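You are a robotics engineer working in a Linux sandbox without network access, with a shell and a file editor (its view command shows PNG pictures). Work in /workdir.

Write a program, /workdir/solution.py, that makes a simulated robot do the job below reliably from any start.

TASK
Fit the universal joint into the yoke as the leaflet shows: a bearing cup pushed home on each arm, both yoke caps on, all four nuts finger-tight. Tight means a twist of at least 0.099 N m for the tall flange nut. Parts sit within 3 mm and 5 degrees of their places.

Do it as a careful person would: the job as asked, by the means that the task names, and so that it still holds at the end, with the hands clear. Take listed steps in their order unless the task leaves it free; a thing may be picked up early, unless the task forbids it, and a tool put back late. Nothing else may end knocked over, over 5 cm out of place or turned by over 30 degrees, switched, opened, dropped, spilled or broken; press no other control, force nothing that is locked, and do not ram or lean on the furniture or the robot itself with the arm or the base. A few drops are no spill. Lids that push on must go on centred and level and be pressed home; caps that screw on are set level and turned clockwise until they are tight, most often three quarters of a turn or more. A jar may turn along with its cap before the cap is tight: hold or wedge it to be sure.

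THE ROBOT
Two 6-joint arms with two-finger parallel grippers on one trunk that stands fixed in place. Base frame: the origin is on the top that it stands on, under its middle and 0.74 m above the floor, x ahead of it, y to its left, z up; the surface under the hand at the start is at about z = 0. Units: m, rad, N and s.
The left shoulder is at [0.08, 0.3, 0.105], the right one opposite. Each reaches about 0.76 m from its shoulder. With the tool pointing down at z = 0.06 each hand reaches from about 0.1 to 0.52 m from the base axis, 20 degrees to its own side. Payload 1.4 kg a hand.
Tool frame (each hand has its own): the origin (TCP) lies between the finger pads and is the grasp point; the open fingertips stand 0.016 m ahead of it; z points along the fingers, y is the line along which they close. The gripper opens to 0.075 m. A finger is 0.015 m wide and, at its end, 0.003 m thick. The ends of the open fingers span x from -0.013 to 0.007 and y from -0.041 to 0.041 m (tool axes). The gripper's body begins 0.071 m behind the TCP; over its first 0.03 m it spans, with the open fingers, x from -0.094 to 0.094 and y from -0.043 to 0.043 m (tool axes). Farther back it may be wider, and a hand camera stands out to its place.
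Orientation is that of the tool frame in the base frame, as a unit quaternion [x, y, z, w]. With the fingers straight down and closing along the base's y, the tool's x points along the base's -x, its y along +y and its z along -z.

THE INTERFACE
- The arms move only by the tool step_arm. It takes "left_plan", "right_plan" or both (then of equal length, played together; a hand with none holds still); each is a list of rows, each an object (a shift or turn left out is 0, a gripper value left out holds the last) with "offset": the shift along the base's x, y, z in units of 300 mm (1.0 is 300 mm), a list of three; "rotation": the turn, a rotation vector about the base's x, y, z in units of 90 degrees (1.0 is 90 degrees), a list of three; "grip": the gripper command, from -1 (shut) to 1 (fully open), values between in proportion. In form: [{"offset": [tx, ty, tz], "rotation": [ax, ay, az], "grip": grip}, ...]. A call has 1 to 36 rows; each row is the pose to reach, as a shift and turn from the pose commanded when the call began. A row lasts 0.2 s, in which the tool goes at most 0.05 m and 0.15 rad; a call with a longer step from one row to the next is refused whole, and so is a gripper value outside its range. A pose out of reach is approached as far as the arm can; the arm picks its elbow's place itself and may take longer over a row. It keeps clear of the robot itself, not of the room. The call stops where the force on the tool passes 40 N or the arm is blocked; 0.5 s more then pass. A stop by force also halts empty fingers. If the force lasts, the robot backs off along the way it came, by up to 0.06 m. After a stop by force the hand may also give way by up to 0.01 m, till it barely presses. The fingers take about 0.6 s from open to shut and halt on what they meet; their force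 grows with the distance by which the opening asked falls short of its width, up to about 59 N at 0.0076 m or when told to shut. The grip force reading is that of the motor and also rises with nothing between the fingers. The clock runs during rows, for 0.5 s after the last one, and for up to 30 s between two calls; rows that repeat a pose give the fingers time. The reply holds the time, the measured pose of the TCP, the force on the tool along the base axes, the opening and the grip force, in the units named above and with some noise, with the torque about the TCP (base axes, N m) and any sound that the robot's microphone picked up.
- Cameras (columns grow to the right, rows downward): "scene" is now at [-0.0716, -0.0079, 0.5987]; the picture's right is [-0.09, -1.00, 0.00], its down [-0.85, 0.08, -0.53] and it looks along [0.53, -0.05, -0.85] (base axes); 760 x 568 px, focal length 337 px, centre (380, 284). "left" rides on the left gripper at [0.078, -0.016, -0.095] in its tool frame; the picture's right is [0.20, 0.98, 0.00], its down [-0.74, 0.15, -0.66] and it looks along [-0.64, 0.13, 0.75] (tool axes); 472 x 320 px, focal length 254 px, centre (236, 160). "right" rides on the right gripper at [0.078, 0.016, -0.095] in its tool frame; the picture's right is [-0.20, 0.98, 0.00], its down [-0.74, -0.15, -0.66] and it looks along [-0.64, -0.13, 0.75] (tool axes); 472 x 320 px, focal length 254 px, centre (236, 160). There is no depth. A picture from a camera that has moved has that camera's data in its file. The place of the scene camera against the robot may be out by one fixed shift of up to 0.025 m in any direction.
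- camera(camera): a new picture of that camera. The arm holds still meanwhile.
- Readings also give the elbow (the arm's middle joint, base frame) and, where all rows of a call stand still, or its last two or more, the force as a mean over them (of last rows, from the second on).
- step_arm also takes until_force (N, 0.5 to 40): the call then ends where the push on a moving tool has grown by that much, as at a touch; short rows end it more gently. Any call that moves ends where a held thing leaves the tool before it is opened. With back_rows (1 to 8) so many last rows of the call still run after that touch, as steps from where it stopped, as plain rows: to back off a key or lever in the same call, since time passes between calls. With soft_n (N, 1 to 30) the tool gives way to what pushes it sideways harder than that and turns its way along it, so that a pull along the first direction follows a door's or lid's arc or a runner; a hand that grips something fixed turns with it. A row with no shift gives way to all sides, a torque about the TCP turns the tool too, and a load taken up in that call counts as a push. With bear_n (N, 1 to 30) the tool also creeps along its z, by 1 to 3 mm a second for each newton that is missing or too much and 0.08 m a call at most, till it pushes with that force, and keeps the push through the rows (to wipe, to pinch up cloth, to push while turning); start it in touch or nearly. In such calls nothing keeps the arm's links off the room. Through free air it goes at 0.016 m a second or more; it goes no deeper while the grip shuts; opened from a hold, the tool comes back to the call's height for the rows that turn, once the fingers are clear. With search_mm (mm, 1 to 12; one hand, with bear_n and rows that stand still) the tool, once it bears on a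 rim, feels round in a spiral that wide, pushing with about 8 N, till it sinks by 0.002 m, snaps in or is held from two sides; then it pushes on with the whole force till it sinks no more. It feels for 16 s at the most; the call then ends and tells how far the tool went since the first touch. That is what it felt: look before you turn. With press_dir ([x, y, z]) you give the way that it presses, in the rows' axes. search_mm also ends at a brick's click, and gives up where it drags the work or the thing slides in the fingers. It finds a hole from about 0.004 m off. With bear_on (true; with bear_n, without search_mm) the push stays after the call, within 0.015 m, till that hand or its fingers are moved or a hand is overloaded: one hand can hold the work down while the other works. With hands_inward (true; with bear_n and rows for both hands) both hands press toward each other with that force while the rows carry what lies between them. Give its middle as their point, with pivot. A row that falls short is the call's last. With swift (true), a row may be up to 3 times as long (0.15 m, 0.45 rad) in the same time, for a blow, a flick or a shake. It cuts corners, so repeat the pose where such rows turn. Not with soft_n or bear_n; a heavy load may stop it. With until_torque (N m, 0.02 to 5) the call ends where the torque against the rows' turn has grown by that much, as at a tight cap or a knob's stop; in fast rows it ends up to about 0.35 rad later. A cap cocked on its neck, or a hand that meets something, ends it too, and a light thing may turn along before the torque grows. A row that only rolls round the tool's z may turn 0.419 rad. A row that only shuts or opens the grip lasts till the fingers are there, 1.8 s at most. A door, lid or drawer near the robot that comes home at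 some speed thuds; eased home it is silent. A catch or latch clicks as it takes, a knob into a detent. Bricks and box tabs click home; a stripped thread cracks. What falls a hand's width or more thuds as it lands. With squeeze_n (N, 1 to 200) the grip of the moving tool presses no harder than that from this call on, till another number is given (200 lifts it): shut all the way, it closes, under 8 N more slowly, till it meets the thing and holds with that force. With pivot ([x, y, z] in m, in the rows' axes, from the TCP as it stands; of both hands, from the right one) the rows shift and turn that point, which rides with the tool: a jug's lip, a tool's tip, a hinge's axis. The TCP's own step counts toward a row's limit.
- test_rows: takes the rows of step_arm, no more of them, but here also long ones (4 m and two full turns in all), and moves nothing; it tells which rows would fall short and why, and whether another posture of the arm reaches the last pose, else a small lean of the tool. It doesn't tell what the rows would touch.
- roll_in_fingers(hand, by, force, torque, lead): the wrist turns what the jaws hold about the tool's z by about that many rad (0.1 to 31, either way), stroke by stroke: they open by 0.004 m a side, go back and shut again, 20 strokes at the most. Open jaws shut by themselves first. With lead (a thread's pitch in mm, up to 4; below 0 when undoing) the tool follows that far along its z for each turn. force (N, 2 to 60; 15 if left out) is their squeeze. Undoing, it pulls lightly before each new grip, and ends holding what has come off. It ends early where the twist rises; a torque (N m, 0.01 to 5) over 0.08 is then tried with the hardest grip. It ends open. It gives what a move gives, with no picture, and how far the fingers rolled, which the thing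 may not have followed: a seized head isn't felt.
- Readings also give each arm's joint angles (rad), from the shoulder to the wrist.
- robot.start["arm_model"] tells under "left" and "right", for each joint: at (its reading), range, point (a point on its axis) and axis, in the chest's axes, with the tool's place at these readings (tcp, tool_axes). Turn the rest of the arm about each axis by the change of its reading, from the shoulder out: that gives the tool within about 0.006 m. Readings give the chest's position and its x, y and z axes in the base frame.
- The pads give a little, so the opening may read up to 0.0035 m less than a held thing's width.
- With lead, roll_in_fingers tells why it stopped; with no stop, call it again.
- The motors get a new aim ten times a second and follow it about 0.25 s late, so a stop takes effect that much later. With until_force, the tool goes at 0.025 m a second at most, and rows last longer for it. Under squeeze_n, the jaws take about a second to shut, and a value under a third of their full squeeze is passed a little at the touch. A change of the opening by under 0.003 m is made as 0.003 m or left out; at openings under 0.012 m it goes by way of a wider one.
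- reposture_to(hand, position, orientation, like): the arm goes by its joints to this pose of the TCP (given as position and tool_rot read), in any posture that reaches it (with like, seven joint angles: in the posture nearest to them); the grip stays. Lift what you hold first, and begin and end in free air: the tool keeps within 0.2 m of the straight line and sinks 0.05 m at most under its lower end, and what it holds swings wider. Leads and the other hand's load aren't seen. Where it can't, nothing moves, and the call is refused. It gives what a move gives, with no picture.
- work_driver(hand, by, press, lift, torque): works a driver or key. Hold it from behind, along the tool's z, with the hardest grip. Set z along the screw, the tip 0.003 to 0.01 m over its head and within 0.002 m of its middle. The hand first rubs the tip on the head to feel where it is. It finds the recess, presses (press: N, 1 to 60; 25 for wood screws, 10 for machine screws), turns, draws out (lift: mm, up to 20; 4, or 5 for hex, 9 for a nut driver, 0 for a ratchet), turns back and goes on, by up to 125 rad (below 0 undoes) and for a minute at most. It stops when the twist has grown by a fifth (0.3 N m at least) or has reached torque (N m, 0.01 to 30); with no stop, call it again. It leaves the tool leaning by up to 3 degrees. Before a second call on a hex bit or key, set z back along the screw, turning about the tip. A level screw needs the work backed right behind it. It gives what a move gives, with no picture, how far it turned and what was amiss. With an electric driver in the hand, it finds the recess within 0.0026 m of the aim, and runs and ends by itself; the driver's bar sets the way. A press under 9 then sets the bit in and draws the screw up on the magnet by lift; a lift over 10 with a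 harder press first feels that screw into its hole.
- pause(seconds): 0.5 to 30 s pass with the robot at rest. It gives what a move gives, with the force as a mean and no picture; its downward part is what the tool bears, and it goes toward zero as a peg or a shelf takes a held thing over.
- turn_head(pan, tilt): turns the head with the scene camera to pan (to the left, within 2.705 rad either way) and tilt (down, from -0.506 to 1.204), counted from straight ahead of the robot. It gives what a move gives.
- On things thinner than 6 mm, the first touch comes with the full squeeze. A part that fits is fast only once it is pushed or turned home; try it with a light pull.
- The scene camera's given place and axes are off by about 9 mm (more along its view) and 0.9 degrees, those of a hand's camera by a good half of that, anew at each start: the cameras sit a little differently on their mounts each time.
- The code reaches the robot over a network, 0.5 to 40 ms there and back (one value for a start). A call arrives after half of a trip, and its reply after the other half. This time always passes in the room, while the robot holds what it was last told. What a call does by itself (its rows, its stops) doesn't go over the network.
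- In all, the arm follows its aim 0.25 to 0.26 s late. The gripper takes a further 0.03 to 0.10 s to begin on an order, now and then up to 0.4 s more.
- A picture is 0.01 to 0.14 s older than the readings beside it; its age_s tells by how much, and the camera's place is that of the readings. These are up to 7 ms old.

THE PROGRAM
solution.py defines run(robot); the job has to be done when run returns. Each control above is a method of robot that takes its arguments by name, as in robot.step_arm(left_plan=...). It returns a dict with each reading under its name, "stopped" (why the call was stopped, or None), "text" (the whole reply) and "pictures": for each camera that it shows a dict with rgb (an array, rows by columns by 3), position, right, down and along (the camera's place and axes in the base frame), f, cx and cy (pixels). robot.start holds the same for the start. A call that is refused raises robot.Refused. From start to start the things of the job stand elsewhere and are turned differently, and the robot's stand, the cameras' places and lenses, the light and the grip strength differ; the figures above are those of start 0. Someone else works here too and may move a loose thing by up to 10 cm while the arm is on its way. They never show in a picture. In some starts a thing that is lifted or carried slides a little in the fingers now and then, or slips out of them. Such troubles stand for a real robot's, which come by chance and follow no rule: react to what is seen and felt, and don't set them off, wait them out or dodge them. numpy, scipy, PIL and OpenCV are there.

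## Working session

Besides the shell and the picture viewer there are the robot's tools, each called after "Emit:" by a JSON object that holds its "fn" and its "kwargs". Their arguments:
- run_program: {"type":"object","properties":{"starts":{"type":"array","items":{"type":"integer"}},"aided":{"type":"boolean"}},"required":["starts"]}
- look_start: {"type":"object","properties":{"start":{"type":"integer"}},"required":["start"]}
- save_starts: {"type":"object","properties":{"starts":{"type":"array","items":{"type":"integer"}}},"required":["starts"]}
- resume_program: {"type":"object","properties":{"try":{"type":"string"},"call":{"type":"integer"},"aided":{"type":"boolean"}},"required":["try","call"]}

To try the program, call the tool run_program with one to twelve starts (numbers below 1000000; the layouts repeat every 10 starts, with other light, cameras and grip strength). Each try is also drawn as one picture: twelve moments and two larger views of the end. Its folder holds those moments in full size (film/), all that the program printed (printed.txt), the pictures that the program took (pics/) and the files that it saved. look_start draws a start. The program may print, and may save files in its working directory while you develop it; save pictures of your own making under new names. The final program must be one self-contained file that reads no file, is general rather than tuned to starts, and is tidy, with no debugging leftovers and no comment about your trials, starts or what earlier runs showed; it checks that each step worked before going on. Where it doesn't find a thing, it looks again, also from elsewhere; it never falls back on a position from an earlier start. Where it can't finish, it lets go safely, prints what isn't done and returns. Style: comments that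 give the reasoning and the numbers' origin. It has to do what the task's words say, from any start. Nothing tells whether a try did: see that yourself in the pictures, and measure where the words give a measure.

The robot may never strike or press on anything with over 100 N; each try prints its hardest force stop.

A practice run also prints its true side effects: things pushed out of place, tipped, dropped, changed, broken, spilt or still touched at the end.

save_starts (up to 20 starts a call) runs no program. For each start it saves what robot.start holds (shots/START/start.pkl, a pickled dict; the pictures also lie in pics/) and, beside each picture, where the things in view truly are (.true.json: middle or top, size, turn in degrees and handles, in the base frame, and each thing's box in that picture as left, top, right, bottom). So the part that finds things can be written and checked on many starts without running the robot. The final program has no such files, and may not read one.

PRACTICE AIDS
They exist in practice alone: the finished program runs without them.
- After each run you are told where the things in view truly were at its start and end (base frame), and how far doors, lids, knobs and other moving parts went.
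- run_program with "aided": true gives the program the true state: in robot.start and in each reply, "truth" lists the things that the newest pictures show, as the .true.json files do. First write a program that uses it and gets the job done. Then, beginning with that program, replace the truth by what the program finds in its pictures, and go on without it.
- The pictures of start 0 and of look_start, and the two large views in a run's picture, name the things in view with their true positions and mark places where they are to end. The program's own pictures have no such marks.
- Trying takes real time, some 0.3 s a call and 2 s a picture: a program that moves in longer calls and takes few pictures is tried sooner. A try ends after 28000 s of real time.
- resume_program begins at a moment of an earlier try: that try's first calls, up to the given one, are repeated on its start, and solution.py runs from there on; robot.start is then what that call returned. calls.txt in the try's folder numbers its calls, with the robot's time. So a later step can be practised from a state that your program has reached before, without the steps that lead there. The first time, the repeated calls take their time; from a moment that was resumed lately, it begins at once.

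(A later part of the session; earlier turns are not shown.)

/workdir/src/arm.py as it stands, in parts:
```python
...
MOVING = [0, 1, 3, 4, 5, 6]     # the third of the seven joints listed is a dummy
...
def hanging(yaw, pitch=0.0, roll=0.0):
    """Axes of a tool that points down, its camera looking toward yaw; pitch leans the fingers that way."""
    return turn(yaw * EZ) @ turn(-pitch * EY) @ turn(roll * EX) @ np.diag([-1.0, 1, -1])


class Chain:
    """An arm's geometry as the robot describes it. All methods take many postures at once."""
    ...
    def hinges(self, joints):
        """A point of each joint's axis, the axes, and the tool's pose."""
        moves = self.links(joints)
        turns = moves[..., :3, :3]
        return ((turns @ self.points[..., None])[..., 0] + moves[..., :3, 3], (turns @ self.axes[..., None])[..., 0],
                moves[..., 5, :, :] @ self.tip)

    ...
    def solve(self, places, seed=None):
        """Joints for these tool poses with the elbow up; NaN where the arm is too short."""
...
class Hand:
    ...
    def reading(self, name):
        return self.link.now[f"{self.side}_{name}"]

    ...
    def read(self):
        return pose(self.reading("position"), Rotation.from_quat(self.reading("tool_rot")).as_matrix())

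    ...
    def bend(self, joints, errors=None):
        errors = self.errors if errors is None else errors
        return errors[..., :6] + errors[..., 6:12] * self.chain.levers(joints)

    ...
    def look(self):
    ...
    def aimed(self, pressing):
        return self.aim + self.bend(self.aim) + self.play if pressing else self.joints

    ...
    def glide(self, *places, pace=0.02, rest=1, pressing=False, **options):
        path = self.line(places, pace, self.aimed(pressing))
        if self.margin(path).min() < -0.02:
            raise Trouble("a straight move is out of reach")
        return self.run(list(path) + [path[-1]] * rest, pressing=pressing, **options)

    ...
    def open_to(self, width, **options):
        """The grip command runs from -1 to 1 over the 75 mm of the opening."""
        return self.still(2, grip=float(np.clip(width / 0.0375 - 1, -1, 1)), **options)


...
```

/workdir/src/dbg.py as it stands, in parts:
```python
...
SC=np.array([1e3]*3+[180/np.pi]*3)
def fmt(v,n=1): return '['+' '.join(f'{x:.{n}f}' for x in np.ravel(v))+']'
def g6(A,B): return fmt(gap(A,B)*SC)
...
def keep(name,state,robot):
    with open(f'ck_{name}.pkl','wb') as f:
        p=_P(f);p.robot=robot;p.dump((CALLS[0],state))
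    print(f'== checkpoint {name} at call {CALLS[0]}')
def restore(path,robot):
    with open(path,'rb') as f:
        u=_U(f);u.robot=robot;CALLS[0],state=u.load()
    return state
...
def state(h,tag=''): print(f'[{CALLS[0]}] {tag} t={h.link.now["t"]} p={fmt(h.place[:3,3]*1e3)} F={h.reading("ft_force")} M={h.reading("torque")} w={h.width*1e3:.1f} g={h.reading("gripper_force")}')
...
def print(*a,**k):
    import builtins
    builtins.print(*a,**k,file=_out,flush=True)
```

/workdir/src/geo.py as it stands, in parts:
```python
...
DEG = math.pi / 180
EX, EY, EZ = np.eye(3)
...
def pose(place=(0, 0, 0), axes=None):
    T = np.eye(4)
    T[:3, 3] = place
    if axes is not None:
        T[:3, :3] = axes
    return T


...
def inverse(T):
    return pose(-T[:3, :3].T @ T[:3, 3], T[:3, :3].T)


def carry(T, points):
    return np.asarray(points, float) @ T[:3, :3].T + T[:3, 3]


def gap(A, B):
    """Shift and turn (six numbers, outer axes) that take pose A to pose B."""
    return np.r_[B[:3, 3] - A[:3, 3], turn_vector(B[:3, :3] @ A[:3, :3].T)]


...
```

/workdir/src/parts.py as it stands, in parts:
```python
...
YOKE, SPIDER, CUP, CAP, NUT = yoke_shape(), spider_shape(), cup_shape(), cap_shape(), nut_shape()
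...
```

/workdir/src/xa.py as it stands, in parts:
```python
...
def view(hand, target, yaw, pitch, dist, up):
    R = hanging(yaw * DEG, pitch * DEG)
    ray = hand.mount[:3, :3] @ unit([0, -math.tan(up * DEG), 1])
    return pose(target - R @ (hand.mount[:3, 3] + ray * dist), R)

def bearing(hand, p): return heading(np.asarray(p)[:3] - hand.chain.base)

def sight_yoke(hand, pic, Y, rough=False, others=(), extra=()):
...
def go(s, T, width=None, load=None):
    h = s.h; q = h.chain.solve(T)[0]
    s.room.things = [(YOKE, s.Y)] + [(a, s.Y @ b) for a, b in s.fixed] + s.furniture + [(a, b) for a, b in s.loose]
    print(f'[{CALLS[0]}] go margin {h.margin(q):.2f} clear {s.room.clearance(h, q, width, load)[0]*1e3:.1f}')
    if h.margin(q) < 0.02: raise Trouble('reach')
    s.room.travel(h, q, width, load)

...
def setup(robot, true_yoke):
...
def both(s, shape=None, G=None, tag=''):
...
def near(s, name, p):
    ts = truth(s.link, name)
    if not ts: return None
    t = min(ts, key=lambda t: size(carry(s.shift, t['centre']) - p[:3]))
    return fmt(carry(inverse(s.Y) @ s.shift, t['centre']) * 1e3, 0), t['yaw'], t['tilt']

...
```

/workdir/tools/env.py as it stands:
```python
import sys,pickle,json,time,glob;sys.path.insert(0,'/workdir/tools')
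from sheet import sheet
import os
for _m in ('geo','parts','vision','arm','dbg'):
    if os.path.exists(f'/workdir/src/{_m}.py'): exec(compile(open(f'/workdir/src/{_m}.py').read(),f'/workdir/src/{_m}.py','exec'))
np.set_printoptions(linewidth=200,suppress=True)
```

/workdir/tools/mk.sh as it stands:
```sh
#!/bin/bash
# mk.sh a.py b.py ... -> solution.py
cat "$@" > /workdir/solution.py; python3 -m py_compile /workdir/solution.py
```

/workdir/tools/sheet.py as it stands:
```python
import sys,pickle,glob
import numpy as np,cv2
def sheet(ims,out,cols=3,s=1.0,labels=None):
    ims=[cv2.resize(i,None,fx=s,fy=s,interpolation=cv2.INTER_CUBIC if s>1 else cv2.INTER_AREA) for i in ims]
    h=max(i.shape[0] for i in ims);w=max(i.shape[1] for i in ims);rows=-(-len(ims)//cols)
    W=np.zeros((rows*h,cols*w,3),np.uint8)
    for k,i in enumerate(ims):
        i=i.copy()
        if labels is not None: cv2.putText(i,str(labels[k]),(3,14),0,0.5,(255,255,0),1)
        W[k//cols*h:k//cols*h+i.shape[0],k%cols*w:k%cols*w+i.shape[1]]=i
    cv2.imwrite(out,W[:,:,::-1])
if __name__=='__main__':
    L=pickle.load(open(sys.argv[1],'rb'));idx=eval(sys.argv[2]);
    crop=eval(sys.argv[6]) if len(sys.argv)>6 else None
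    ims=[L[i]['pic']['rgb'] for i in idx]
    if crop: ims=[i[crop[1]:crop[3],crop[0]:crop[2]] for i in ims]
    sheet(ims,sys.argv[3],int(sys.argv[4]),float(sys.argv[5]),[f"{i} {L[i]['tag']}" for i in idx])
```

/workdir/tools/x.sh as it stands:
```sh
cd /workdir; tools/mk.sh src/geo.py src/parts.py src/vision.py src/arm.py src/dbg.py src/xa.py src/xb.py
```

View /workdir/runs/018_start9/film.png

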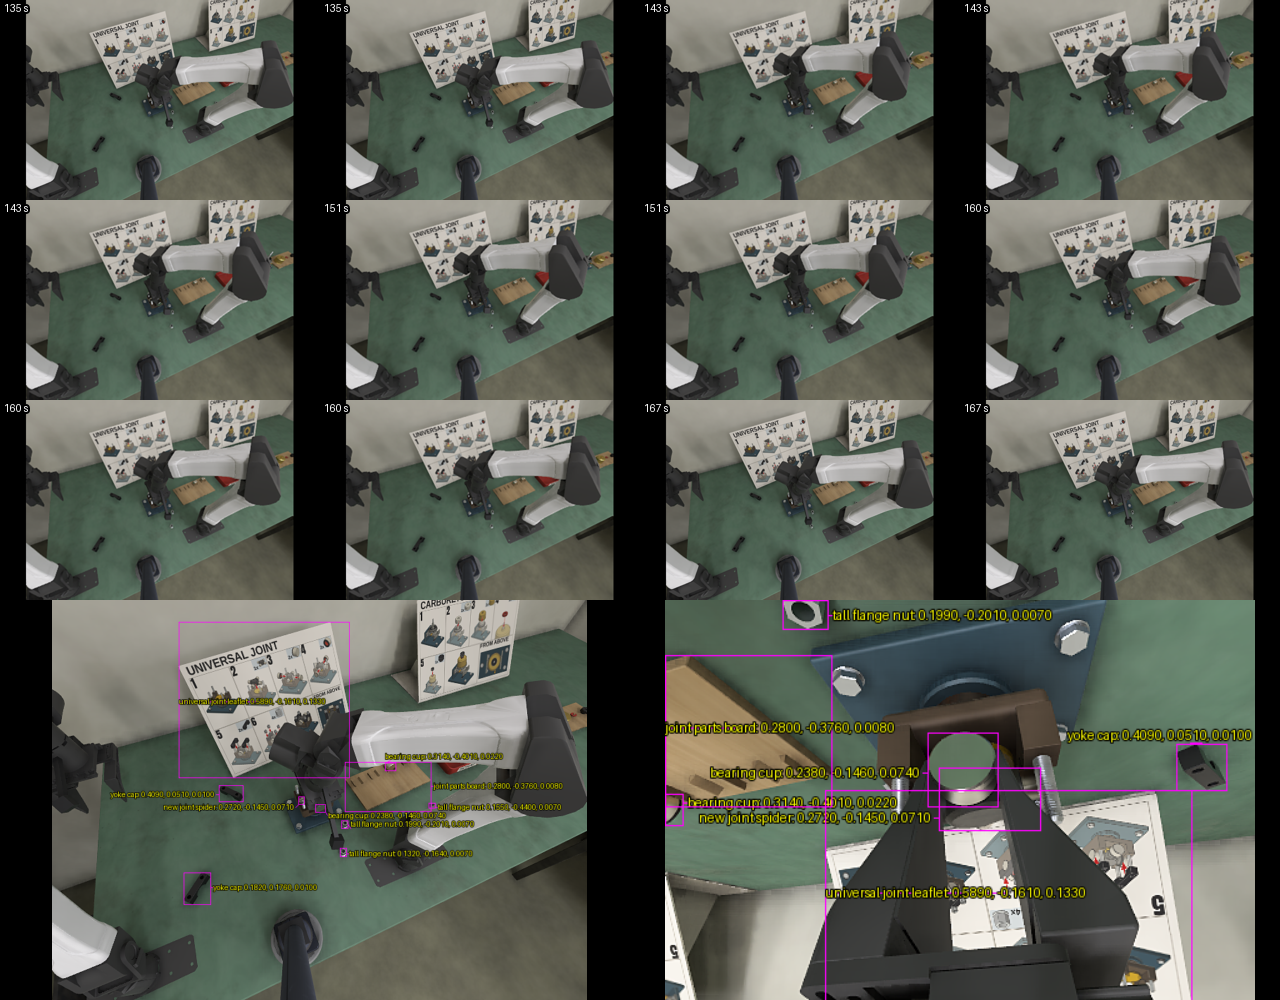

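```bash
cd /workdir && cat > src/xb.py <<'EOF'
def taus(h):
    pts, axes, tool = h.chain.hinges(h.motors)
    F, M = np.array(h.reading('ft_force')), np.array(h.reading('torque'))
    return np.cross(axes, tool[:3, 3] - pts) @ F + axes @ M
def run(robot):
    s = setup(robot, np.array([0.275, -0.145])); h = s.h; link = s.link
    keep('cal', s, robot)
    b = bearing(h, s.Y[:3, 3]) / DEG
    go(s, view(h, s.Y[:3, 3] + 0.06 * EZ, b, 20, 0.19, 18))
    a0 = h.aim.copy(); rec = []
    seq = [0, .3, .6, .9, 1.2, 1.5, 2, 2.5, 3, 2.7, 2.4, 2.1, 1.8, 1.5, 1.2, .9, .6, .3, 0, -.5, -1, -1.5, -1.2, -.9, -.6, -.3, 0, .3, .6, .9, 1.2, 1.5, 1.5]
    for d in seq:
        aim = a0 + d * DEG * np.array([1, -1, -1, 1.5, 1.5, 1.5])
        q = aim + h.bend(aim) + h.play
        h.run([q] * 4, pressing=True)
        pic = h.look()
        m = sight_yoke(h, pic, s.Y)
        true = h.chain.solve(s.Y @ inverse(m.place) @ pic.tool, h.joints)[0]
        rec.append((h.aim.copy(), h.motors, taus(h), true - h.joints, np.array(h.reading('joint angles'))[MOVING]))
        print(d, 'aim', fmt((h.aim - a0) / DEG, 2), 'q', fmt((h.motors - a0) / DEG, 2), 'tau', fmt(taus(h), 2), 'true-q', fmt((true - h.joints) / DEG, 2), round(m.share, 2))
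    _pk.dump(rec, open('rec.pkl', 'wb'))
    print(link.now['text']); print({k: v for k, v in link.now.items() if k not in ('pictures', 'truth', 'text', 'arm_model')})
EOF
bash tools/x.sh
```

```text
(no output)
```

Emit:
{"fn": "run_program", "kwargs": {"starts": [9], "aided": true}}

```text
start 9: the program ran to its end; ended at 67 s after 79 calls; force stops 0; side effects: none; picture: runs/019_start9/film.png
truly, at the start (base frame, m): new joint spider middle [0.357, -0.038, 0.012], turned 80.0 degrees; bearing cup middle [0.305, -0.289, 0.022], turned -86.0 degrees; bearing cup middle [0.309, -0.345, 0.022], turned -86.0 degrees; bearing cup middle [0.314, -0.401, 0.022], turned -86.0 degrees; yoke cap middle [0.409, 0.051, 0.01], turned 40.0 degrees; yoke cap middle [0.182, 0.176, 0.01], turned 135.0 degrees; tall flange nut middle [0.199, -0.201, 0.007], turned -51.0 degrees; tall flange nut middle [0.132, -0.164, 0.007], turned 67.0 degrees; tall flange nut middle [0.352, -0.221, 0.007], turned -88.0 degrees; joint parts board middle [0.28, -0.376, 0.008], turned -86.0 degrees; universal joint leaflet middle [0.589, -0.161, 0.133], turned -83.0 degrees; scrap tray middle [0.275, -0.61, 0.015], turned -90.0 degrees
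truly, at the end (base frame, m): new joint spider middle [0.357, -0.038, 0.012], turned 80.0 degrees; bearing cup middle [0.305, -0.289, 0.022], turned -86.0 degrees; bearing cup middle [0.309, -0.345, 0.022], turned -86.0 degrees; bearing cup middle [0.314, -0.401, 0.022], turned -86.0 degrees; bearing cup middle [0.318, -0.457, 0.022], turned -86.0 degrees; yoke cap middle [0.409, 0.051, 0.01], turned 40.0 degrees; yoke cap middle [0.182, 0.176, 0.01], turned 135.0 degrees; tall flange nut middle [0.199, -0.201, 0.007], turned -51.0 degrees; tall flange nut middle [0.155, -0.44, 0.007], turned 170.0 degrees; tall flange nut middle [0.132, -0.164, 0.007], turned 67.0 degrees; tall flange nut middle [0.352, -0.221, 0.007], turned -88.0 degrees; joint parts board middle [0.28, -0.376, 0.008], turned -86.0 degrees; universal joint leaflet middle [0.589, -0.161, 0.133], turned -83.0 degrees
```

```bash
cd /workdir && cat runs/019_start9/log.txt
```

```text
yoke [259.6 -157.7 0.0 -0.1 -0.0 -89.9] 0.35019439458847046 0.710721082681328
[0] go margin 0.41 clear 45.1
0 share 0.91 431 [13.9 3.0 -9.3 -2.0 3.0 0.6]
[2] go margin 0.21 clear 34.5
1 share 0.91 456 [-0.3 -1.2 6.4 -0.1 0.1 -0.2]
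[4] go margin 0.47 clear 25.0
3 share 0.91 391 [1.0 0.6 0.7 0.1 -0.1 -0.2]
[6] go margin 0.11 clear 18.5
4 share 0.89 462 [-0.2 0.0 -0.2 0.4 0.2 0.2]
[8] go margin 0.32 clear 31.0
6 share 0.91 384 [0.5 0.6 0.2 0.2 -0.0 0.1]
[10] go margin 0.09 clear 27.1
7 share 0.87 434 [-0.4 0.8 0.2 0.2 -0.4 0.3]
errors [0.0 -0.4 -0.0 -3.3 0.7 0.7 -0.0 0.3 0.3 0.7 0.6 -0.0] Y [290.0 -146.1 0.0 -0.1 -0.0 -90.3]
== checkpoint cal at call 12
[12] go margin 0.44 clear 22.6
0 aim [0.00 -0.00 0.00 0.00 -0.00 0.00] q [-0.24 0.55 -0.54 0.67 -0.60 -0.84] tau [0.23 -0.13 -0.62 -0.39 -0.18 0.03] true-q [0.23 -0.10 -0.04 0.15 0.10 -0.03] 0.89
0.3 aim [0.30 -0.30 -0.30 0.45 0.45 0.45] q [0.05 -0.03 -0.46 0.62 0.13 -0.54] tau [-0.01 -0.26 -0.90 -0.56 0.05 -0.10] true-q [-0.03 0.02 -0.10 0.15 0.20 0.05] 0.89
0.6 aim [0.60 -0.60 -0.60 0.90 0.90 0.90] q [0.54 -0.27 -0.76 0.87 0.50 0.12] tau [-0.28 0.35 0.58 0.13 0.18 -0.10] true-q [0.03 -0.01 0.01 0.07 0.25 0.08] 0.9
0.9 aim [0.90 -0.90 -0.90 1.35 1.35 1.35] q [0.67 -0.72 -0.92 1.21 0.89 0.42] tau [-0.09 0.60 0.92 0.20 0.09 -0.08] true-q [-0.03 -0.04 -0.00 0.11 0.18 0.07] 0.9
1.2 aim [1.20 -1.20 -1.20 1.80 1.80 1.80] q [0.93 -0.93 -1.45 1.85 1.40 0.85] tau [-0.01 -0.03 -0.56 -0.51 0.02 -0.03] true-q [0.09 -0.04 -0.05 0.11 0.31 0.13] 0.88
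1.5 aim [1.50 -1.50 -1.50 2.25 2.25 2.25] q [0.91 -1.09 -1.67 2.22 1.42 1.05] tau [-0.13 0.52 0.80 0.16 0.06 -0.05] true-q [0.10 -0.07 0.02 0.07 0.29 0.20] 0.89
2 aim [2.00 -2.00 -2.00 3.00 3.00 3.00] q [1.75 -1.61 -2.40 3.27 2.51 2.09] tau [-0.12 0.25 0.22 -0.12 0.09 -0.03] true-q [-0.05 -0.01 -0.04 0.10 0.04 0.05] 0.9
2.5 aim [2.50 -2.50 -2.50 3.75 3.75 3.75] q [2.11 -2.21 -2.66 3.79 3.01 2.59] tau [-0.08 0.35 0.23 -0.20 0.02 -0.03] true-q [-0.01 -0.00 -0.09 0.15 0.19 0.18] 0.88
3 aim [3.00 -3.00 -3.00 4.50 4.50 4.50] q [2.78 -2.95 -3.06 4.40 4.13 3.77] tau [-0.31 0.31 0.29 -0.10 0.19 -0.11] true-q [0.04 0.02 -0.09 0.15 0.21 0.22] 0.88
2.7 aim [2.70 -2.70 -2.70 4.05 4.05 4.05] q [2.35 -2.26 -3.21 4.49 3.79 3.56] tau [0.17 0.25 0.73 0.39 -0.12 0.01] true-q [0.37 -0.07 0.01 0.07 0.38 0.27] 0.91
2.4 aim [2.40 -2.40 -2.40 3.60 3.60 3.60] q [2.56 -2.19 -2.89 4.14 3.92 3.50] tau [0.14 -0.18 -0.02 0.24 -0.11 0.04] true-q [0.19 -0.08 -0.08 0.16 0.26 0.17] 0.9
2.1 aim [2.10 -2.10 -2.10 3.15 3.15 3.15] q [2.06 -1.82 -2.56 3.78 3.39 2.97] tau [0.20 -0.28 -0.34 0.02 -0.14 0.07] true-q [0.32 -0.09 -0.05 0.11 0.33 0.18] 0.88
1.8 aim [1.80 -1.80 -1.80 2.70 2.70 2.70] q [1.63 -1.73 -2.01 3.05 2.64 2.32] tau [0.15 -0.29 -0.63 -0.23 -0.07 0.04] true-q [0.25 -0.02 -0.04 0.10 0.32 0.25] 0.9
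1.5 aim [1.50 -1.50 -1.50 2.25 2.25 2.25] q [1.47 -1.14 -2.02 2.86 2.31 2.00] tau [0.22 -0.20 -0.36 -0.07 -0.15 0.09] true-q [0.20 -0.08 0.00 0.07 0.20 0.14] 0.88
1.2 aim [1.20 -1.20 -1.20 1.80 1.80 1.80] q [0.96 -0.95 -1.58 2.24 1.53 1.46] tau [0.30 -0.23 -0.42 -0.08 -0.18 0.06] true-q [0.30 -0.13 -0.01 0.06 0.36 0.22] 0.91
0.9 aim [0.90 -0.90 -0.90 1.35 1.35 1.35] q [1.14 -0.91 -1.02 1.69 1.66 1.40] tau [0.09 -0.21 -0.45 -0.14 -0.04 0.05] true-q [0.12 -0.09 -0.04 0.15 0.24 0.19] 0.9
0.6 aim [0.60 -0.60 -0.60 0.90 0.90 0.90] q [0.52 -0.44 -0.87 1.43 1.09 0.64] tau [0.23 -0.37 -0.56 -0.09 -0.16 0.08] true-q [0.33 -0.05 -0.09 0.18 0.37 0.25] 0.91
0.3 aim [0.30 -0.30 -0.30 0.45 0.45 0.45] q [0.18 -0.15 -0.51 0.86 0.48 0.27] tau [0.06 -0.15 -0.25 0.00 -0.04 0.04] true-q [0.22 -0.15 0.01 0.05 0.28 0.08] 0.89
0 aim [0.00 -0.00 0.00 0.00 -0.00 0.00] q [-0.12 0.29 -0.17 0.43 -0.12 -0.42] tau [0.08 -0.16 -0.73 -0.45 -0.06 0.02] true-q [0.28 -0.06 -0.02 0.11 0.39 0.17] 0.88
-0.5 aim [-0.50 0.50 0.50 -0.75 -0.75 -0.75] q [-0.53 0.69 0.14 -0.30 -0.72 -0.88] tau [0.26 -0.13 -0.31 -0.12 -0.12 0.06] true-q [0.24 -0.15 0.05 0.05 0.33 0.15] 0.9
-1 aim [-1.00 1.00 1.00 -1.50 -1.50 -1.50] q [-1.01 1.32 0.69 -0.96 -1.32 -1.98] tau [0.19 -0.42 -0.98 -0.41 -0.11 0.03] true-q [0.16 -0.07 -0.04 0.10 0.29 0.10] 0.91
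-1.5 aim [-1.50 1.50 1.50 -2.25 -2.25 -2.25] q [-1.45 1.42 1.39 -1.90 -2.01 -2.48] tau [0.02 -0.31 -0.32 0.04 0.00 0.02] true-q [0.19 -0.00 -0.13 0.21 0.28 0.04] 0.9
-1.2 aim [-1.20 1.20 1.20 -1.80 -1.80 -1.80] q [-1.40 1.61 0.96 -1.66 -2.01 -2.54] tau [-0.08 0.27 0.97 0.57 0.07 -0.02] true-q [0.18 -0.06 -0.04 0.15 0.34 0.18] 0.89
-0.9 aim [-0.90 0.90 0.90 -1.35 -1.35 -1.35] q [-1.11 0.99 0.73 -1.21 -1.54 -1.94] tau [0.02 -0.35 -1.39 -0.93 -0.03 0.03] true-q [0.08 0.06 -0.09 0.12 0.20 0.00] 0.9
-0.6 aim [-0.60 0.60 0.60 -0.90 -0.90 -0.90] q [-0.94 0.76 0.61 -0.88 -1.51 -1.92] tau [-0.08 0.32 0.57 0.17 0.06 -0.04] true-q [-0.05 0.02 -0.07 0.12 0.25 0.08] 0.9
-0.3 aim [-0.30 0.30 0.30 -0.45 -0.45 -0.45] q [-0.70 0.40 0.40 -0.57 -1.10 -1.47] tau [-0.04 0.52 0.55 -0.06 0.00 -0.03] true-q [-0.02 -0.05 -0.05 0.14 0.17 0.12] 0.92
0 aim [0.00 -0.00 0.00 0.00 -0.00 0.00] q [-0.20 0.16 0.01 0.06 -0.48 -0.95] tau [-0.14 0.58 0.71 -0.02 0.09 -0.06] true-q [-0.02 0.08 -0.15 0.21 0.22 0.18] 0.88
0.3 aim [0.30 -0.30 -0.30 0.45 0.45 0.45] q [0.03 -0.12 -0.37 0.45 -0.06 -0.52] tau [-0.20 0.29 0.43 0.05 0.13 -0.03] true-q [-0.04 0.01 -0.08 0.14 0.22 0.10] 0.89
0.6 aim [0.60 -0.60 -0.60 0.90 0.90 0.90] q [0.28 -0.65 -0.43 0.77 0.34 -0.25] tau [-0.05 0.26 0.22 -0.09 0.01 -0.05] true-q [-0.04 -0.03 -0.02 0.12 0.20 0.22] 0.91
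0.9 aim [0.90 -0.90 -0.90 1.35 1.35 1.35] q [0.66 -0.74 -0.95 1.30 0.98 0.28] tau [-0.26 0.44 1.02 0.46 0.17 -0.09] true-q [-0.05 0.02 -0.09 0.16 0.18 0.15] 0.92
1.2 aim [1.20 -1.20 -1.20 1.80 1.80 1.80] q [0.56 -0.94 -1.04 1.70 0.96 0.45] tau [-0.11 0.39 0.30 -0.14 0.04 -0.05] true-q [0.05 -0.10 0.03 0.06 0.22 0.17] 0.89
1.5 aim [1.50 -1.50 -1.50 2.25 2.25 2.25] q [1.00 -1.46 -1.30 2.11 1.47 1.02] tau [-0.12 0.33 0.42 0.02 0.07 -0.08] true-q [-0.05 -0.03 -0.02 0.09 0.15 0.10] 0.89
1.5 aim [1.50 -1.50 -1.50 2.25 2.25 2.25] q [1.02 -1.44 -1.33 2.13 1.47 1.04] tau [-0.26 0.41 0.40 -0.07 0.18 -0.10] true-q [-0.09 -0.07 0.04 0.03 0.12 0.04] 0.88
taken
{'stopped': None, 't': 67.1, 'left_position': [0.3983, 0.2975, 0.1329], 'left_tool_rot': [-0.003, 1.0, -0.003, 0.002], 'left_ft_force': [0.3, 0.5, 0.7], 'left_torque': [0.03, 0.0, -0.02], 'left_grip_width': 0.075, 'left_gripper_force': 0.1, 'left_joint angles': [0.003, 0.433, 0.0, 1.264, 1.442, 1.566, 0.009], 'left_elbow': [0.1908, 0.3, 0.3449], 'right_position': [0.2532, -0.1667, 0.1442], 'right_tool_rot': [-0.292, 0.945, 0.038, 0.144], 'right_ft_force': [1.2, -0.8, -1.8], 'right_torque': [0.02, 0.02, 0.05], 'right_grip_width': 0.075, 'right_gripper_force': 0.0, 'right_joint angles': [0.613, -0.248, 0.0, 1.957, 1.134, 1.587, 0.01], 'right_elbow': [0.023, -0.3261, 0.361], 'chest position': [0.0001, 0.0, 0.105], 'chest axes': [[1.0, 0.0, 0.0], [0.0, 1.0, 0.0], [0.0, 0.0, 1.0]], 'head pan, tilt': [-0.394, 0.997], "right joints allow a turn about the tool's z of": [2.094, -2.269], 'taken': '', 'left_mean force': [-0.02, 0.11, 0.07], 'right_mean force': [0.45, -0.46, -1.77]}
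```

```bash
cd /workdir && cat > tools/t5.py <<'EOF'
exec(open('/workdir/tools/env.py').read())
import builtins; print=builtins.print
st=pickle.load(open('shots/9/start.pkl','rb'))
ch=Chain(st['arm_model']['right'],np.array(st['chest position']))
rec=pickle.load(open('runs/019_start9/rec.pkl','rb'))
E=[]
for aim,q,tau,d,rough in rec:
    e=gap(ch.tool(aim),ch.tool(q))*SC; E.append(e); print(fmt(e,2), fmt((rough-q)/DEG,2))
E=np.array(E); print(E[1:9].std(0),E[10:22].std(0),E[24:].std(0))
A=np.array([(r[1]-r[0])/DEG for r in rec]); print(A[1:9].std(0),A[10:22].std(0),A[24:].std(0)); print(A[1:9].mean(0),A[10:22].mean(0),A[24:].mean(0))
T=np.array([r[2] for r in rec]); print(T[1:9].mean(0),T[10:22].mean(0),T[24:].mean(0))
for B in (E,A):
    B=B.copy()
    for s in (slice(1,9),slice(10,22),slice(24,None)): B[s]-=B[s].mean(0)
    print(np.corrcoef(B[np.r_[1:9,10:22,24:33]].T).round(2))
EOF
python3 tools/t5.py
```

```text
[-0.37 -0.15 0.23 -0.09 0.74 0.73] [0.03 -0.09 -0.02 0.04 -0.07 -0.10]
[0.52 -0.70 -0.36 -0.14 0.25 0.78] [0.03 0.02 -0.10 -0.03 0.01 -0.06]
[0.61 0.77 -0.45 0.05 0.20 0.80] [0.05 0.04 0.04 0.07 0.04 -0.03]
[0.82 0.16 -0.54 0.12 0.12 0.80] [-0.02 -0.03 -0.04 0.02 -0.07 -0.15]
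[1.14 -0.03 0.17 0.04 0.13 0.75] [-0.05 0.00 0.04 -0.05 0.06 -0.08]
[1.37 -0.19 -0.71 0.22 0.45 0.80] [-0.03 -0.06 0.03 -0.02 0.03 0.01]
[0.65 0.11 0.33 -0.02 0.36 0.76] [-0.07 0.05 -0.04 0.01 -0.08 0.00]
[0.66 0.06 -0.33 0.15 0.39 0.93] [-0.03 -0.03 -0.07 0.12 -0.01 -0.03]
[0.70 0.08 0.13 0.14 0.04 0.58] [-0.01 0.02 -0.07 0.03 -0.09 -0.01]
[0.81 -0.66 0.59 -0.16 0.39 0.20] [0.01 0.02 -0.04 -0.00 0.13 0.02]
[-0.06 -0.47 1.36 -0.43 0.02 0.16] [-0.08 0.06 -0.01 0.06 -0.11 -0.03]
[-0.03 -1.27 0.93 -0.49 0.20 0.06] [0.02 -0.02 -0.06 0.02 0.02 -0.01]
[-0.08 -1.04 0.61 -0.17 0.15 0.21] [0.05 0.12 -0.03 0.06 0.08 0.06]
[-0.03 -0.59 0.89 -0.37 0.30 0.20] [-0.02 -0.02 -0.02 -0.03 0.01 0.10]
[0.04 -0.53 0.67 -0.06 0.35 0.17] [0.03 -0.09 0.05 -0.04 0.10 0.01]
[-0.88 -0.44 0.46 -0.35 0.01 0.11] [-0.10 -0.02 0.01 -0.01 -0.03 -0.05]
[-0.29 -1.53 0.45 -0.46 0.20 0.11] [0.07 0.03 -0.09 0.08 0.02 0.14]
[-0.28 -1.10 0.24 -0.27 0.25 0.04] [0.01 0.03 -0.05 -0.04 -0.06 -0.07]
[-0.57 -0.95 -0.47 -0.30 0.45 0.31] [-0.03 -0.01 -0.04 0.11 0.03 -0.01]
[-0.11 -0.43 0.82 -0.20 0.19 0.09] [-0.03 -0.01 0.05 0.04 -0.05 -0.06]
[-0.22 -1.25 0.01 -0.54 0.28 0.41] [-0.01 -0.06 -0.05 -0.05 -0.03 -0.04]
[-0.49 -1.12 0.70 -0.33 -0.04 0.20] [0.04 0.06 -0.11 0.08 -0.09 -0.07]
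[0.92 -0.37 -0.49 -0.15 0.23 0.56] [0.04 -0.01 0.03 -0.04 0.03 -0.01]
[0.56 -0.59 0.41 -0.01 0.05 0.41] [-0.02 0.09 -0.08 0.02 -0.04 -0.09]
[0.20 -0.40 -0.68 0.16 0.31 0.81] [-0.01 0.09 -0.02 0.09 -0.06 -0.11]
[0.46 -0.38 -0.78 0.25 0.23 0.77] [-0.03 -0.00 -0.04 0.07 -0.08 -0.04]
[-0.07 -0.25 -0.67 0.04 0.29 0.85] [0.04 0.12 -0.16 0.07 0.10 0.13]
[0.52 -0.10 -0.36 0.11 0.21 0.81] [0.04 -0.01 -0.07 0.08 -0.03 -0.02]
[0.21 -0.53 -0.55 0.18 0.11 0.95] [-0.04 -0.10 -0.00 0.05 -0.02 0.11]
[0.82 -0.34 -0.34 -0.00 0.08 0.89] [-0.01 -0.01 -0.06 0.04 0.08 -0.02]
[0.64 -1.03 -1.73 0.14 0.52 0.90] [0.03 -0.10 0.03 -0.02 -0.01 0.05]
[0.27 -0.69 -1.11 0.24 0.33 0.90] [-0.01 0.02 -0.00 -0.03 -0.01 -0.07]
[0.27 -0.59 -1.01 0.24 0.33 0.90] [-0.03 0.00 0.03 -0.04 -0.02 -0.09]
[0.27680904 0.38107694 0.35377501 0.10475742 0.1361021  0.08949954] [0.26244532 0.36718422 0.4553993  0.13578988 0.13981324 0.10202241] [0.25172691 0.25653306 0.40683412 0.08442362 0.12373027 0.05616977]
[0.14341052 0.10803942 0.1098596  0.12913298 0.17002243 0.15317777] [0.12937308 0.12837432 0.13679498 0.09530543 0.17563723 0.14221532] [0.13387059 0.08679363 0.09740841 0.0710873  0.14870512 0.12693808]
[-0.28455287  0.27423363 -0.1723797   0.02991351 -0.50091437 -0.9546473 ] [-0.03191689  0.18245079 -0.30078747  0.46798952  0.09532776 -0.24127818] [-0.37616804  0.11927061  0.07784732 -0.06321515 -0.62135517 -1.10821224]
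[-0.13010997  0.26189921  0.19789189 -0.12327122  0.08767879 -0.06392536] [ 0.15918993 -0.24379884 -0.44703864 -0.10737589 -0.09727039  0.04926348] [-0.13972768  0.39315666  0.51357741  0.03542293  0.08314254 -0.05779506]
[[ 1.   -0.07  0.17  0.18  0.15 -0.04]
 [-0.07  1.    0.4   0.27 -0.27 -0.15]
 [ 0.17  0.4   1.   -0.16 -0.6  -0.44]
 [ 0.18  0.27 -0.16  1.    0.2  -0.12]
 [ 0.15 -0.27 -0.6   0.2   1.    0.35]
 [-0.04 -0.15 -0.44 -0.12  0.35  1.  ]]
[[ 1.   -0.29 -0.15  0.13  0.87  0.8 ]
 [-0.29  1.   -0.67  0.65 -0.29 -0.35]
 [-0.15 -0.67  1.   -0.82 -0.17 -0.16]
 [ 0.13  0.65 -0.82  1.    0.24  0.04]
 [ 0.87 -0.29 -0.17  0.24  1.    0.69]
 [ 0.8  -0.35 -0.16  0.04  0.69  1.  ]]
```

```bash
cd /workdir
cat > src/xb.py <<'EOF'
def taus(h):
    pts, axes, tool = h.chain.hinges(h.motors)
    F, M = np.array(h.reading('ft_force')), np.array(h.reading('torque'))
    return np.cross(axes, tool[:3, 3] - pts) @ F + axes @ M
def run(robot):
    s = restore('/workdir/runs/019_start9/ck_cal.pkl', robot); h = s.h; link = s.link
    b = bearing(h, s.Y[:3, 3])
    T = pose(carry(s.Y, [0.033, -0.023, 0.100]), hanging(b, 10 * DEG))
    go(s, pose(0.03 * EZ) @ T, 0.03)
    both(s); h.glide(T, pace=0.01); both(s); h.glide(T); both(s)
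    h.open_to(0); state(h)
    a0 = h.aim.copy(); rec = []
    for j in range(6):
        for d in (1, -1, 0):
            aim = a0 + d * DEG * np.eye(6)[j] * [1.5, 1.5, 1.5, 6, 6, 6][j]
            h.run([aim + h.bend(aim) + h.play] * 4, pressing=True)
            rec.append((h.aim.copy(), h.motors, taus(h)))
            print(j, d, 'aim-q', fmt((h.aim - h.motors) / DEG, 2), 'tau', fmt(taus(h), 2), h.reading('ft_force'))
    A = np.array([r[0] - r[1] for r in rec]); Tq = np.array([r[2] for r in rec])
    for j in range(6): print(j, np.polyfit(A[:, j], Tq[:, j], 1))
    h.open_to(0.03)
EOF
bash tools/x.sh
```

```text
(no output)
```

Emit:
{"fn": "resume_program", "kwargs": {"try": "runs/019_start9", "call": 12, "aided": true}}

```text
start 9: the program crashed; ended at 38 s after 18 calls; force stops 0; side effects: none; picture: runs/020_start9/film.png
truly, at the start (base frame, m): new joint spider middle [0.357, -0.038, 0.012], turned 80.0 degrees; bearing cup middle [0.305, -0.289, 0.022], turned -86.0 degrees; bearing cup middle [0.309, -0.345, 0.022], turned -86.0 degrees; bearing cup middle [0.314, -0.401, 0.022], turned -86.0 degrees; yoke cap middle [0.409, 0.051, 0.01], turned 40.0 degrees; yoke cap middle [0.182, 0.176, 0.01], turned 135.0 degrees; tall flange nut middle [0.199, -0.201, 0.007], turned -51.0 degrees; tall flange nut middle [0.132, -0.164, 0.007], turned 67.0 degrees; tall flange nut middle [0.352, -0.221, 0.007], turned -88.0 degrees; joint parts board middle [0.28, -0.376, 0.008], turned -86.0 degrees; universal joint leaflet middle [0.589, -0.161, 0.133], turned -83.0 degrees; scrap tray middle [0.275, -0.61, 0.015], turned -90.0 degrees
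truly, at the end (base frame, m): new joint spider middle [0.357, -0.038, 0.012], turned 80.0 degrees; bearing cup middle [0.305, -0.289, 0.022], turned -86.0 degrees; bearing cup middle [0.309, -0.345, 0.022], turned -86.0 degrees; bearing cup middle [0.314, -0.401, 0.022], turned -86.0 degrees; bearing cup middle [0.318, -0.457, 0.022], turned -86.0 degrees; yoke cap middle [0.409, 0.051, 0.01], turned 40.0 degrees; yoke cap middle [0.182, 0.176, 0.01], turned 135.0 degrees; tall flange nut middle [0.199, -0.201, 0.007], turned -51.0 degrees; tall flange nut middle [0.132, -0.164, 0.007], turned 67.0 degrees; tall flange nut middle [0.352, -0.221, 0.007], turned -88.0 degrees; joint parts board middle [0.28, -0.376, 0.008], turned -86.0 degrees; universal joint leaflet middle [0.589, -0.161, 0.133], turned -83.0 degrees; scrap tray middle [0.275, -0.61, 0.015], turned -90.0 degrees
Traceback (most recent call last):
  File "solution.py", line 1180, in run
    h.run([aim + h.bend(aim) + h.play] * 4, pressing=True)
    ~~~~~^^^^^^^^^^^^^^^^^^^^^^^^^^^^^^^^^^^^^^^^^^^^^^^^^
  File "solution.py", line 805, in run
    reply = self.link.do("step_arm", **{self.side + "_plan": rows}, **options)
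  File "solution.py", line 972, in _logged
    r=_do(self,control,**k);CALLS[0]+=1
  File "solution.py", line 657, in do
    reply = getattr(self.robot, control)(**arguments)
Refused: row 1 steps farther than a row can; nothing moved
```

```bash
cd /workdir && cat runs/020_start9/log.txt
```

```text
[12] go margin 0.29 clear 17.0
[14]  yoke 0.88 n 385 [0.4 -0.2 -0.4 0.1 0.0 0.0] 
[16]  yoke 0.87 n 338 [0.1 0.4 -0.2 -0.1 -0.0 0.0] 
[18]  yoke 0.89 n 340 [0.1 0.0 0.1 0.0 0.1 -0.1] 
[19]  t=24.6 p=[267.1 -178.7 99.0] F=[-3.1, 0.2, 1.4] M=[-0.08, -0.27, 0.03] w=7.3 g=51.0
0 1 aim-q [0.57 -0.08 -0.10 0.15 -0.62 -0.21] tau [-1.25 0.08 -0.49 -0.46 0.24 -0.06] [4.5, -3.2, -0.1]
0 -1 aim-q [-0.10 -0.30 0.05 0.08 1.54 -0.25] tau [2.02 -0.38 0.68 0.68 -0.58 0.11] [-7.5, 5.1, 0.4]
0 0 aim-q [0.14 -0.30 0.07 0.06 0.29 -0.50] tau [0.16 -0.06 1.11 0.92 0.01 0.05] [-4.2, -1.6, -0.3]
1 1 aim-q [0.16 0.21 0.77 -0.73 0.20 -0.35] tau [0.15 -2.66 -3.04 0.13 0.13 -0.03] [0.1, 0.6, 12.6]
1 -1 aim-q [0.16 -1.36 -0.13 0.27 0.18 -0.59] tau [0.03 3.39 1.62 -1.54 0.15 -0.03] [7.0, 4.3, -13.4]
1 0 aim-q [-0.04 -0.22 0.00 0.11 0.02 -0.67] tau [-0.03 -0.17 1.05 0.71 0.09 -0.03] [-3.8, -2.5, -0.9]
2 1 aim-q [0.25 0.41 0.77 0.71 0.16 -0.61] tau [0.40 -3.18 -4.90 -0.62 -0.10 0.03] [3.2, 3.8, 16.6]
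2 -1 aim-q [0.20 -0.95 -0.64 -0.67 0.34 -0.07] tau [0.59 4.90 6.96 0.89 -0.23 0.08] [-6.2, -0.7, -23.6]
2 0 aim-q [-0.06 -0.32 0.06 0.06 0.17 -0.43] tau [-0.00 -0.15 0.50 0.39 0.10 -0.11] [-1.9, -1.6, -0.2]
3 1 aim-q [-0.11 -0.21 -0.03 5.52 -0.06 -0.36] tau [0.18 0.24 -1.99 -1.80 -0.01 -0.04] [7.0, 4.9, -0.1]
```

```bash
cd /workdir && python3 - <<'EOF'
s=open('src/xb.py').read()
s=s.replace("for d in (1, -1, 0):","for d in (1, 0, -1, 0):").replace("[1.5, 1.5, 1.5, 6, 6, 6]","[2.5, 1.5, 1.5, 7, 7, 7]")
open('src/xb.py','w').write(s)
EOF
bash tools/x.sh
```

```text
(no output)
```

Emit:
{"fn": "resume_program", "kwargs": {"try": "runs/019_start9", "call": 12, "aided": true}}

```text
start 9: the program ran to its end; ended at 58 s after 32 calls; force stops 0; side effects: none; picture: runs/021_start9/film.png
truly, at the start (base frame, m): new joint spider middle [0.357, -0.038, 0.012], turned 80.0 degrees; bearing cup middle [0.305, -0.289, 0.022], turned -86.0 degrees; bearing cup middle [0.309, -0.345, 0.022], turned -86.0 degrees; bearing cup middle [0.314, -0.401, 0.022], turned -86.0 degrees; yoke cap middle [0.409, 0.051, 0.01], turned 40.0 degrees; yoke cap middle [0.182, 0.176, 0.01], turned 135.0 degrees; tall flange nut middle [0.199, -0.201, 0.007], turned -51.0 degrees; tall flange nut middle [0.132, -0.164, 0.007], turned 67.0 degrees; tall flange nut middle [0.352, -0.221, 0.007], turned -88.0 degrees; joint parts board middle [0.28, -0.376, 0.008], turned -86.0 degrees; universal joint leaflet middle [0.589, -0.161, 0.133], turned -83.0 degrees; scrap tray middle [0.275, -0.61, 0.015], turned -90.0 degrees
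truly, at the end (base frame, m): new joint spider middle [0.357, -0.038, 0.012], turned 80.0 degrees; bearing cup middle [0.305, -0.289, 0.022], turned -86.0 degrees; bearing cup middle [0.309, -0.345, 0.022], turned -86.0 degrees; bearing cup middle [0.314, -0.401, 0.022], turned -86.0 degrees; bearing cup middle [0.318, -0.457, 0.022], turned -86.0 degrees; yoke cap middle [0.409, 0.051, 0.01], turned 40.0 degrees; yoke cap middle [0.182, 0.176, 0.01], turned 135.0 degrees; tall flange nut middle [0.199, -0.201, 0.007], turned -51.0 degrees; tall flange nut middle [0.132, -0.164, 0.007], turned 67.0 degrees; tall flange nut middle [0.352, -0.221, 0.007], turned -88.0 degrees; joint parts board middle [0.28, -0.376, 0.008], turned -86.0 degrees; universal joint leaflet middle [0.589, -0.161, 0.133], turned -83.0 degrees; scrap tray middle [0.275, -0.61, 0.015], turned -90.0 degrees
```

```bash
cd /workdir && cat runs/021_start9/log.txt
```

```text
[12] go margin 0.29 clear 17.0
[14]  yoke 0.89 n 384 [0.8 -0.2 -0.4 0.1 -0.0 -0.1] 
[16]  yoke 0.87 n 343 [-0.4 0.6 -0.5 0.0 0.0 0.0] 
[18]  yoke 0.89 n 338 [-0.5 0.5 0.1 -0.1 -0.1 0.2] 
[19]  t=24.6 p=[267.0 -179.1 99.2] F=[0.2, 0.0, -0.1] M=[-0.04, -0.02, 0.01] w=7.3 g=51.3
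0 1 aim-q [0.29 0.07 -0.29 0.15 -2.26 -0.35] tau [-2.20 -0.26 -0.25 -0.11 0.62 -0.09] [4.7, -7.5, 0.6]
0 0 aim-q [-0.01 0.08 -0.28 0.14 -0.11 0.02] tau [0.73 0.23 -0.49 -0.41 -0.17 -0.05] [1.0, 3.7, 0.0]
0 -1 aim-q [-0.29 0.05 -0.36 0.31 2.44 -0.37] tau [2.47 -0.15 -0.40 -0.42 -0.86 0.18] [-4.0, 9.5, -0.2]
0 0 aim-q [0.08 -0.00 -0.17 0.09 0.23 -0.49] tau [0.10 -0.26 0.81 0.93 0.07 0.06] [-3.9, -1.6, 0.9]
1 1 aim-q [0.17 0.37 0.62 -0.77 0.17 -0.27] tau [0.08 -3.23 -2.46 0.77 0.11 -0.05] [-3.6, -2.0, 13.3]
1 0 aim-q [0.04 -0.36 0.06 -0.17 0.08 -0.41] tau [0.10 0.26 -1.40 -1.10 0.05 0.03] [5.1, 3.7, 0.5]
1 -1 aim-q [0.16 -0.84 -0.55 0.50 0.19 -0.41] tau [0.02 3.85 2.67 -1.14 0.07 0.01] [5.4, 3.4, -15.8]
1 0 aim-q [-0.07 0.14 -0.37 0.32 -0.07 -0.63] tau [0.11 -0.30 1.25 0.97 -0.03 -0.01] [-5.2, -2.7, -0.5]
2 1 aim-q [0.19 0.90 0.24 1.05 0.05 -0.48] tau [0.23 -3.75 -5.51 -0.53 -0.03 0.03] [3.2, 3.1, 19.4]
2 0 aim-q [-0.18 0.28 -0.51 0.46 0.02 -0.38] tau [-0.03 -0.39 1.31 0.97 0.07 -0.06] [-5.3, -3.6, -0.7]
2 -1 aim-q [-0.11 -0.18 -1.36 -0.19 0.15 -0.20] tau [0.12 3.82 6.67 1.43 -0.05 -0.02] [-7.7, -4.2, -20.0]
2 0 aim-q [-0.22 0.09 -0.29 0.17 -0.03 -0.19] tau [-0.29 -0.15 -0.99 -0.46 0.20 -0.03] [3.2, 0.5, 1.8]
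3 1 aim-q [-0.04 0.07 -0.29 6.56 -0.22 -0.21] tau [0.12 0.26 -0.79 -1.11 -0.02 0.03] [3.3, 2.7, -1.7]
3 0 aim-q [-0.15 0.08 -0.33 0.20 -0.14 -0.33] tau [0.18 -0.15 -0.67 -0.32 -0.15 0.02] [1.2, 1.6, 1.2]
3 -1 aim-q [-0.06 0.11 -0.39 -6.35 0.12 -0.37] tau [0.09 -1.83 -1.74 0.85 -0.02 0.01] [-1.4, -0.5, 10.5]
3 0 aim-q [-0.09 0.05 -0.32 0.25 -0.02 -0.28] tau [-0.03 -0.70 -0.33 0.43 0.08 -0.03] [-1.4, -1.1, 3.2]
4 1 aim-q [-0.45 0.04 -0.35 0.41 5.46 -1.17] tau [1.38 -1.02 -0.76 0.46 -1.32 0.08] [-4.0, 3.7, 5.0]
4 0 aim-q [-0.36 -0.02 -0.27 0.16 -0.52 -0.88] tau [0.01 -0.22 0.36 0.40 -0.18 0.06] [-2.0, -1.0, 0.4]
4 -1 aim-q [0.03 -0.01 -0.27 0.02 -6.00 0.04] tau [-1.26 0.35 -0.32 -0.42 1.35 -0.16] [4.8, -3.0, -0.7]
4 0 aim-q [-0.05 -0.00 -0.23 0.12 0.13 -0.14] tau [-0.01 -0.37 0.92 0.74 0.13 -0.09] [-4.0, -2.8, -0.2]
5 1 aim-q [-0.07 0.10 -0.37 0.28 -0.75 2.24] tau [-0.11 -0.08 -0.48 -0.24 0.19 -0.39] [2.2, -0.9, 0.8]
5 0 aim-q [-0.12 0.04 -0.31 0.32 -0.39 -2.33] tau [-0.18 -0.20 0.64 0.60 0.08 0.31] [-3.0, -1.2, 0.2]
5 -1 aim-q [0.05 0.15 -0.40 0.42 0.89 -2.73] tau [0.45 -0.25 -0.99 -0.37 -0.25 0.42] [0.5, 4.2, 2.2]
5 0 aim-q [-0.12 0.06 -0.34 0.37 0.16 1.49] tau [0.38 0.08 0.08 0.11 -0.08 -0.28] [-0.2, 0.3, 0.1]
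0 [-1.46585036e+02 -4.53149345e-02]
1 [-2.60708618e+02  5.20638558e-02]
2 [-297.8391676    -1.67042186]
3 [-9.33124211  0.11626668]
4 [-1.38125812e+01 -1.01118720e-02]
5 [-9.04852326 -0.05971778]
```

```bash
cd /workdir
cat >> src/xa.py <<'EOF'

KJ = np.array([350, 350, 350, 11, 13, 9.])
def press(h, force, at, hold=2, base=None):
    pts, axes, tool = h.chain.hinges(h.joints)
    dq = np.cross(axes, at - pts) @ force / KJ
    a, b = h.aimed(True), (h.joints if base is None else base) + dq
    n = 1 + int(np.abs(b - a).max() / 0.04)
    return h.run(list(np.linspace(a, b, n + 1)[1:]) + [b] * hold, pressing=True)
def yo(s, T): return g6(np.eye(4), inverse(s.Y) @ T)
EOF
cat > src/xb.py <<'EOF'
def run(robot):
    s = restore('/workdir/runs/016_start9/ck_on.pkl', robot); h = s.h; link = s.link
    seat, G = s.seat, s.G
    def rep(tag):
        state(h); G2 = both(s, CUP, G, tag=tag)
        print('   miss', tag, g6(np.eye(4), inverse(seat) @ h.place @ G2), near(s, 'cup', seat[:3, 3]), near(s, 'spider', seat[:3, 3]))
    ax = seat[:3, 0]
    at = lambda: (h.place @ G)[:3, 3]
    rep('start')
    for f in (5, 5, 9, 13, 18, 24):
        press(h, f * ax, at()); rep(f'push{f}')
        press(h, 0 * ax, at()); rep(f'rest{f}')
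        press(h, -4 * ax, at()); rep(f'pull{f}')
        press(h, 0 * ax, at())
        press(h, 4 * ax, at())
EOF
bash tools/x.sh
```

```text
(no output)
```

Emit:
{"fn": "resume_program", "kwargs": {"try": "runs/016_start9", "call": 144, "aided": true}}

```text
start 9: the program ran to its end; ended at 183 s after 49 calls; force stops 0; side effects: uj cup1 is still touched; picture: runs/022_start9/film.png
truly, at the start (base frame, m): new joint spider middle [0.357, -0.038, 0.012], turned 80.0 degrees; bearing cup middle [0.305, -0.289, 0.022], turned -86.0 degrees; bearing cup middle [0.309, -0.345, 0.022], turned -86.0 degrees; bearing cup middle [0.314, -0.401, 0.022], turned -86.0 degrees; yoke cap middle [0.409, 0.051, 0.01], turned 40.0 degrees; yoke cap middle [0.182, 0.176, 0.01], turned 135.0 degrees; tall flange nut middle [0.199, -0.201, 0.007], turned -51.0 degrees; tall flange nut middle [0.132, -0.164, 0.007], turned 67.0 degrees; tall flange nut middle [0.352, -0.221, 0.007], turned -88.0 degrees; joint parts board middle [0.28, -0.376, 0.008], turned -86.0 degrees; universal joint leaflet middle [0.589, -0.161, 0.133], turned -83.0 degrees; scrap tray middle [0.275, -0.61, 0.015], turned -90.0 degrees
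truly, at the end (base frame, m): new joint spider middle [0.277, -0.145, 0.066], turned -4.0 degrees; bearing cup middle [0.275, -0.178, 0.066], turned -1.0 degrees; bearing cup middle [0.244, -0.142, 0.067], turned -94.0 degrees; bearing cup middle [0.314, -0.401, 0.022], turned -86.0 degrees; bearing cup middle [0.318, -0.457, 0.022], turned -86.0 degrees; yoke cap middle [0.409, 0.051, 0.01], turned 40.0 degrees; yoke cap middle [0.182, 0.176, 0.01], turned 135.0 degrees; tall flange nut middle [0.199, -0.201, 0.007], turned -51.0 degrees; tall flange nut middle [0.132, -0.164, 0.007], turned 67.0 degrees; joint parts board middle [0.28, -0.376, 0.008], turned -86.0 degrees; universal joint leaflet middle [0.589, -0.161, 0.133], turned -83.0 degrees
```

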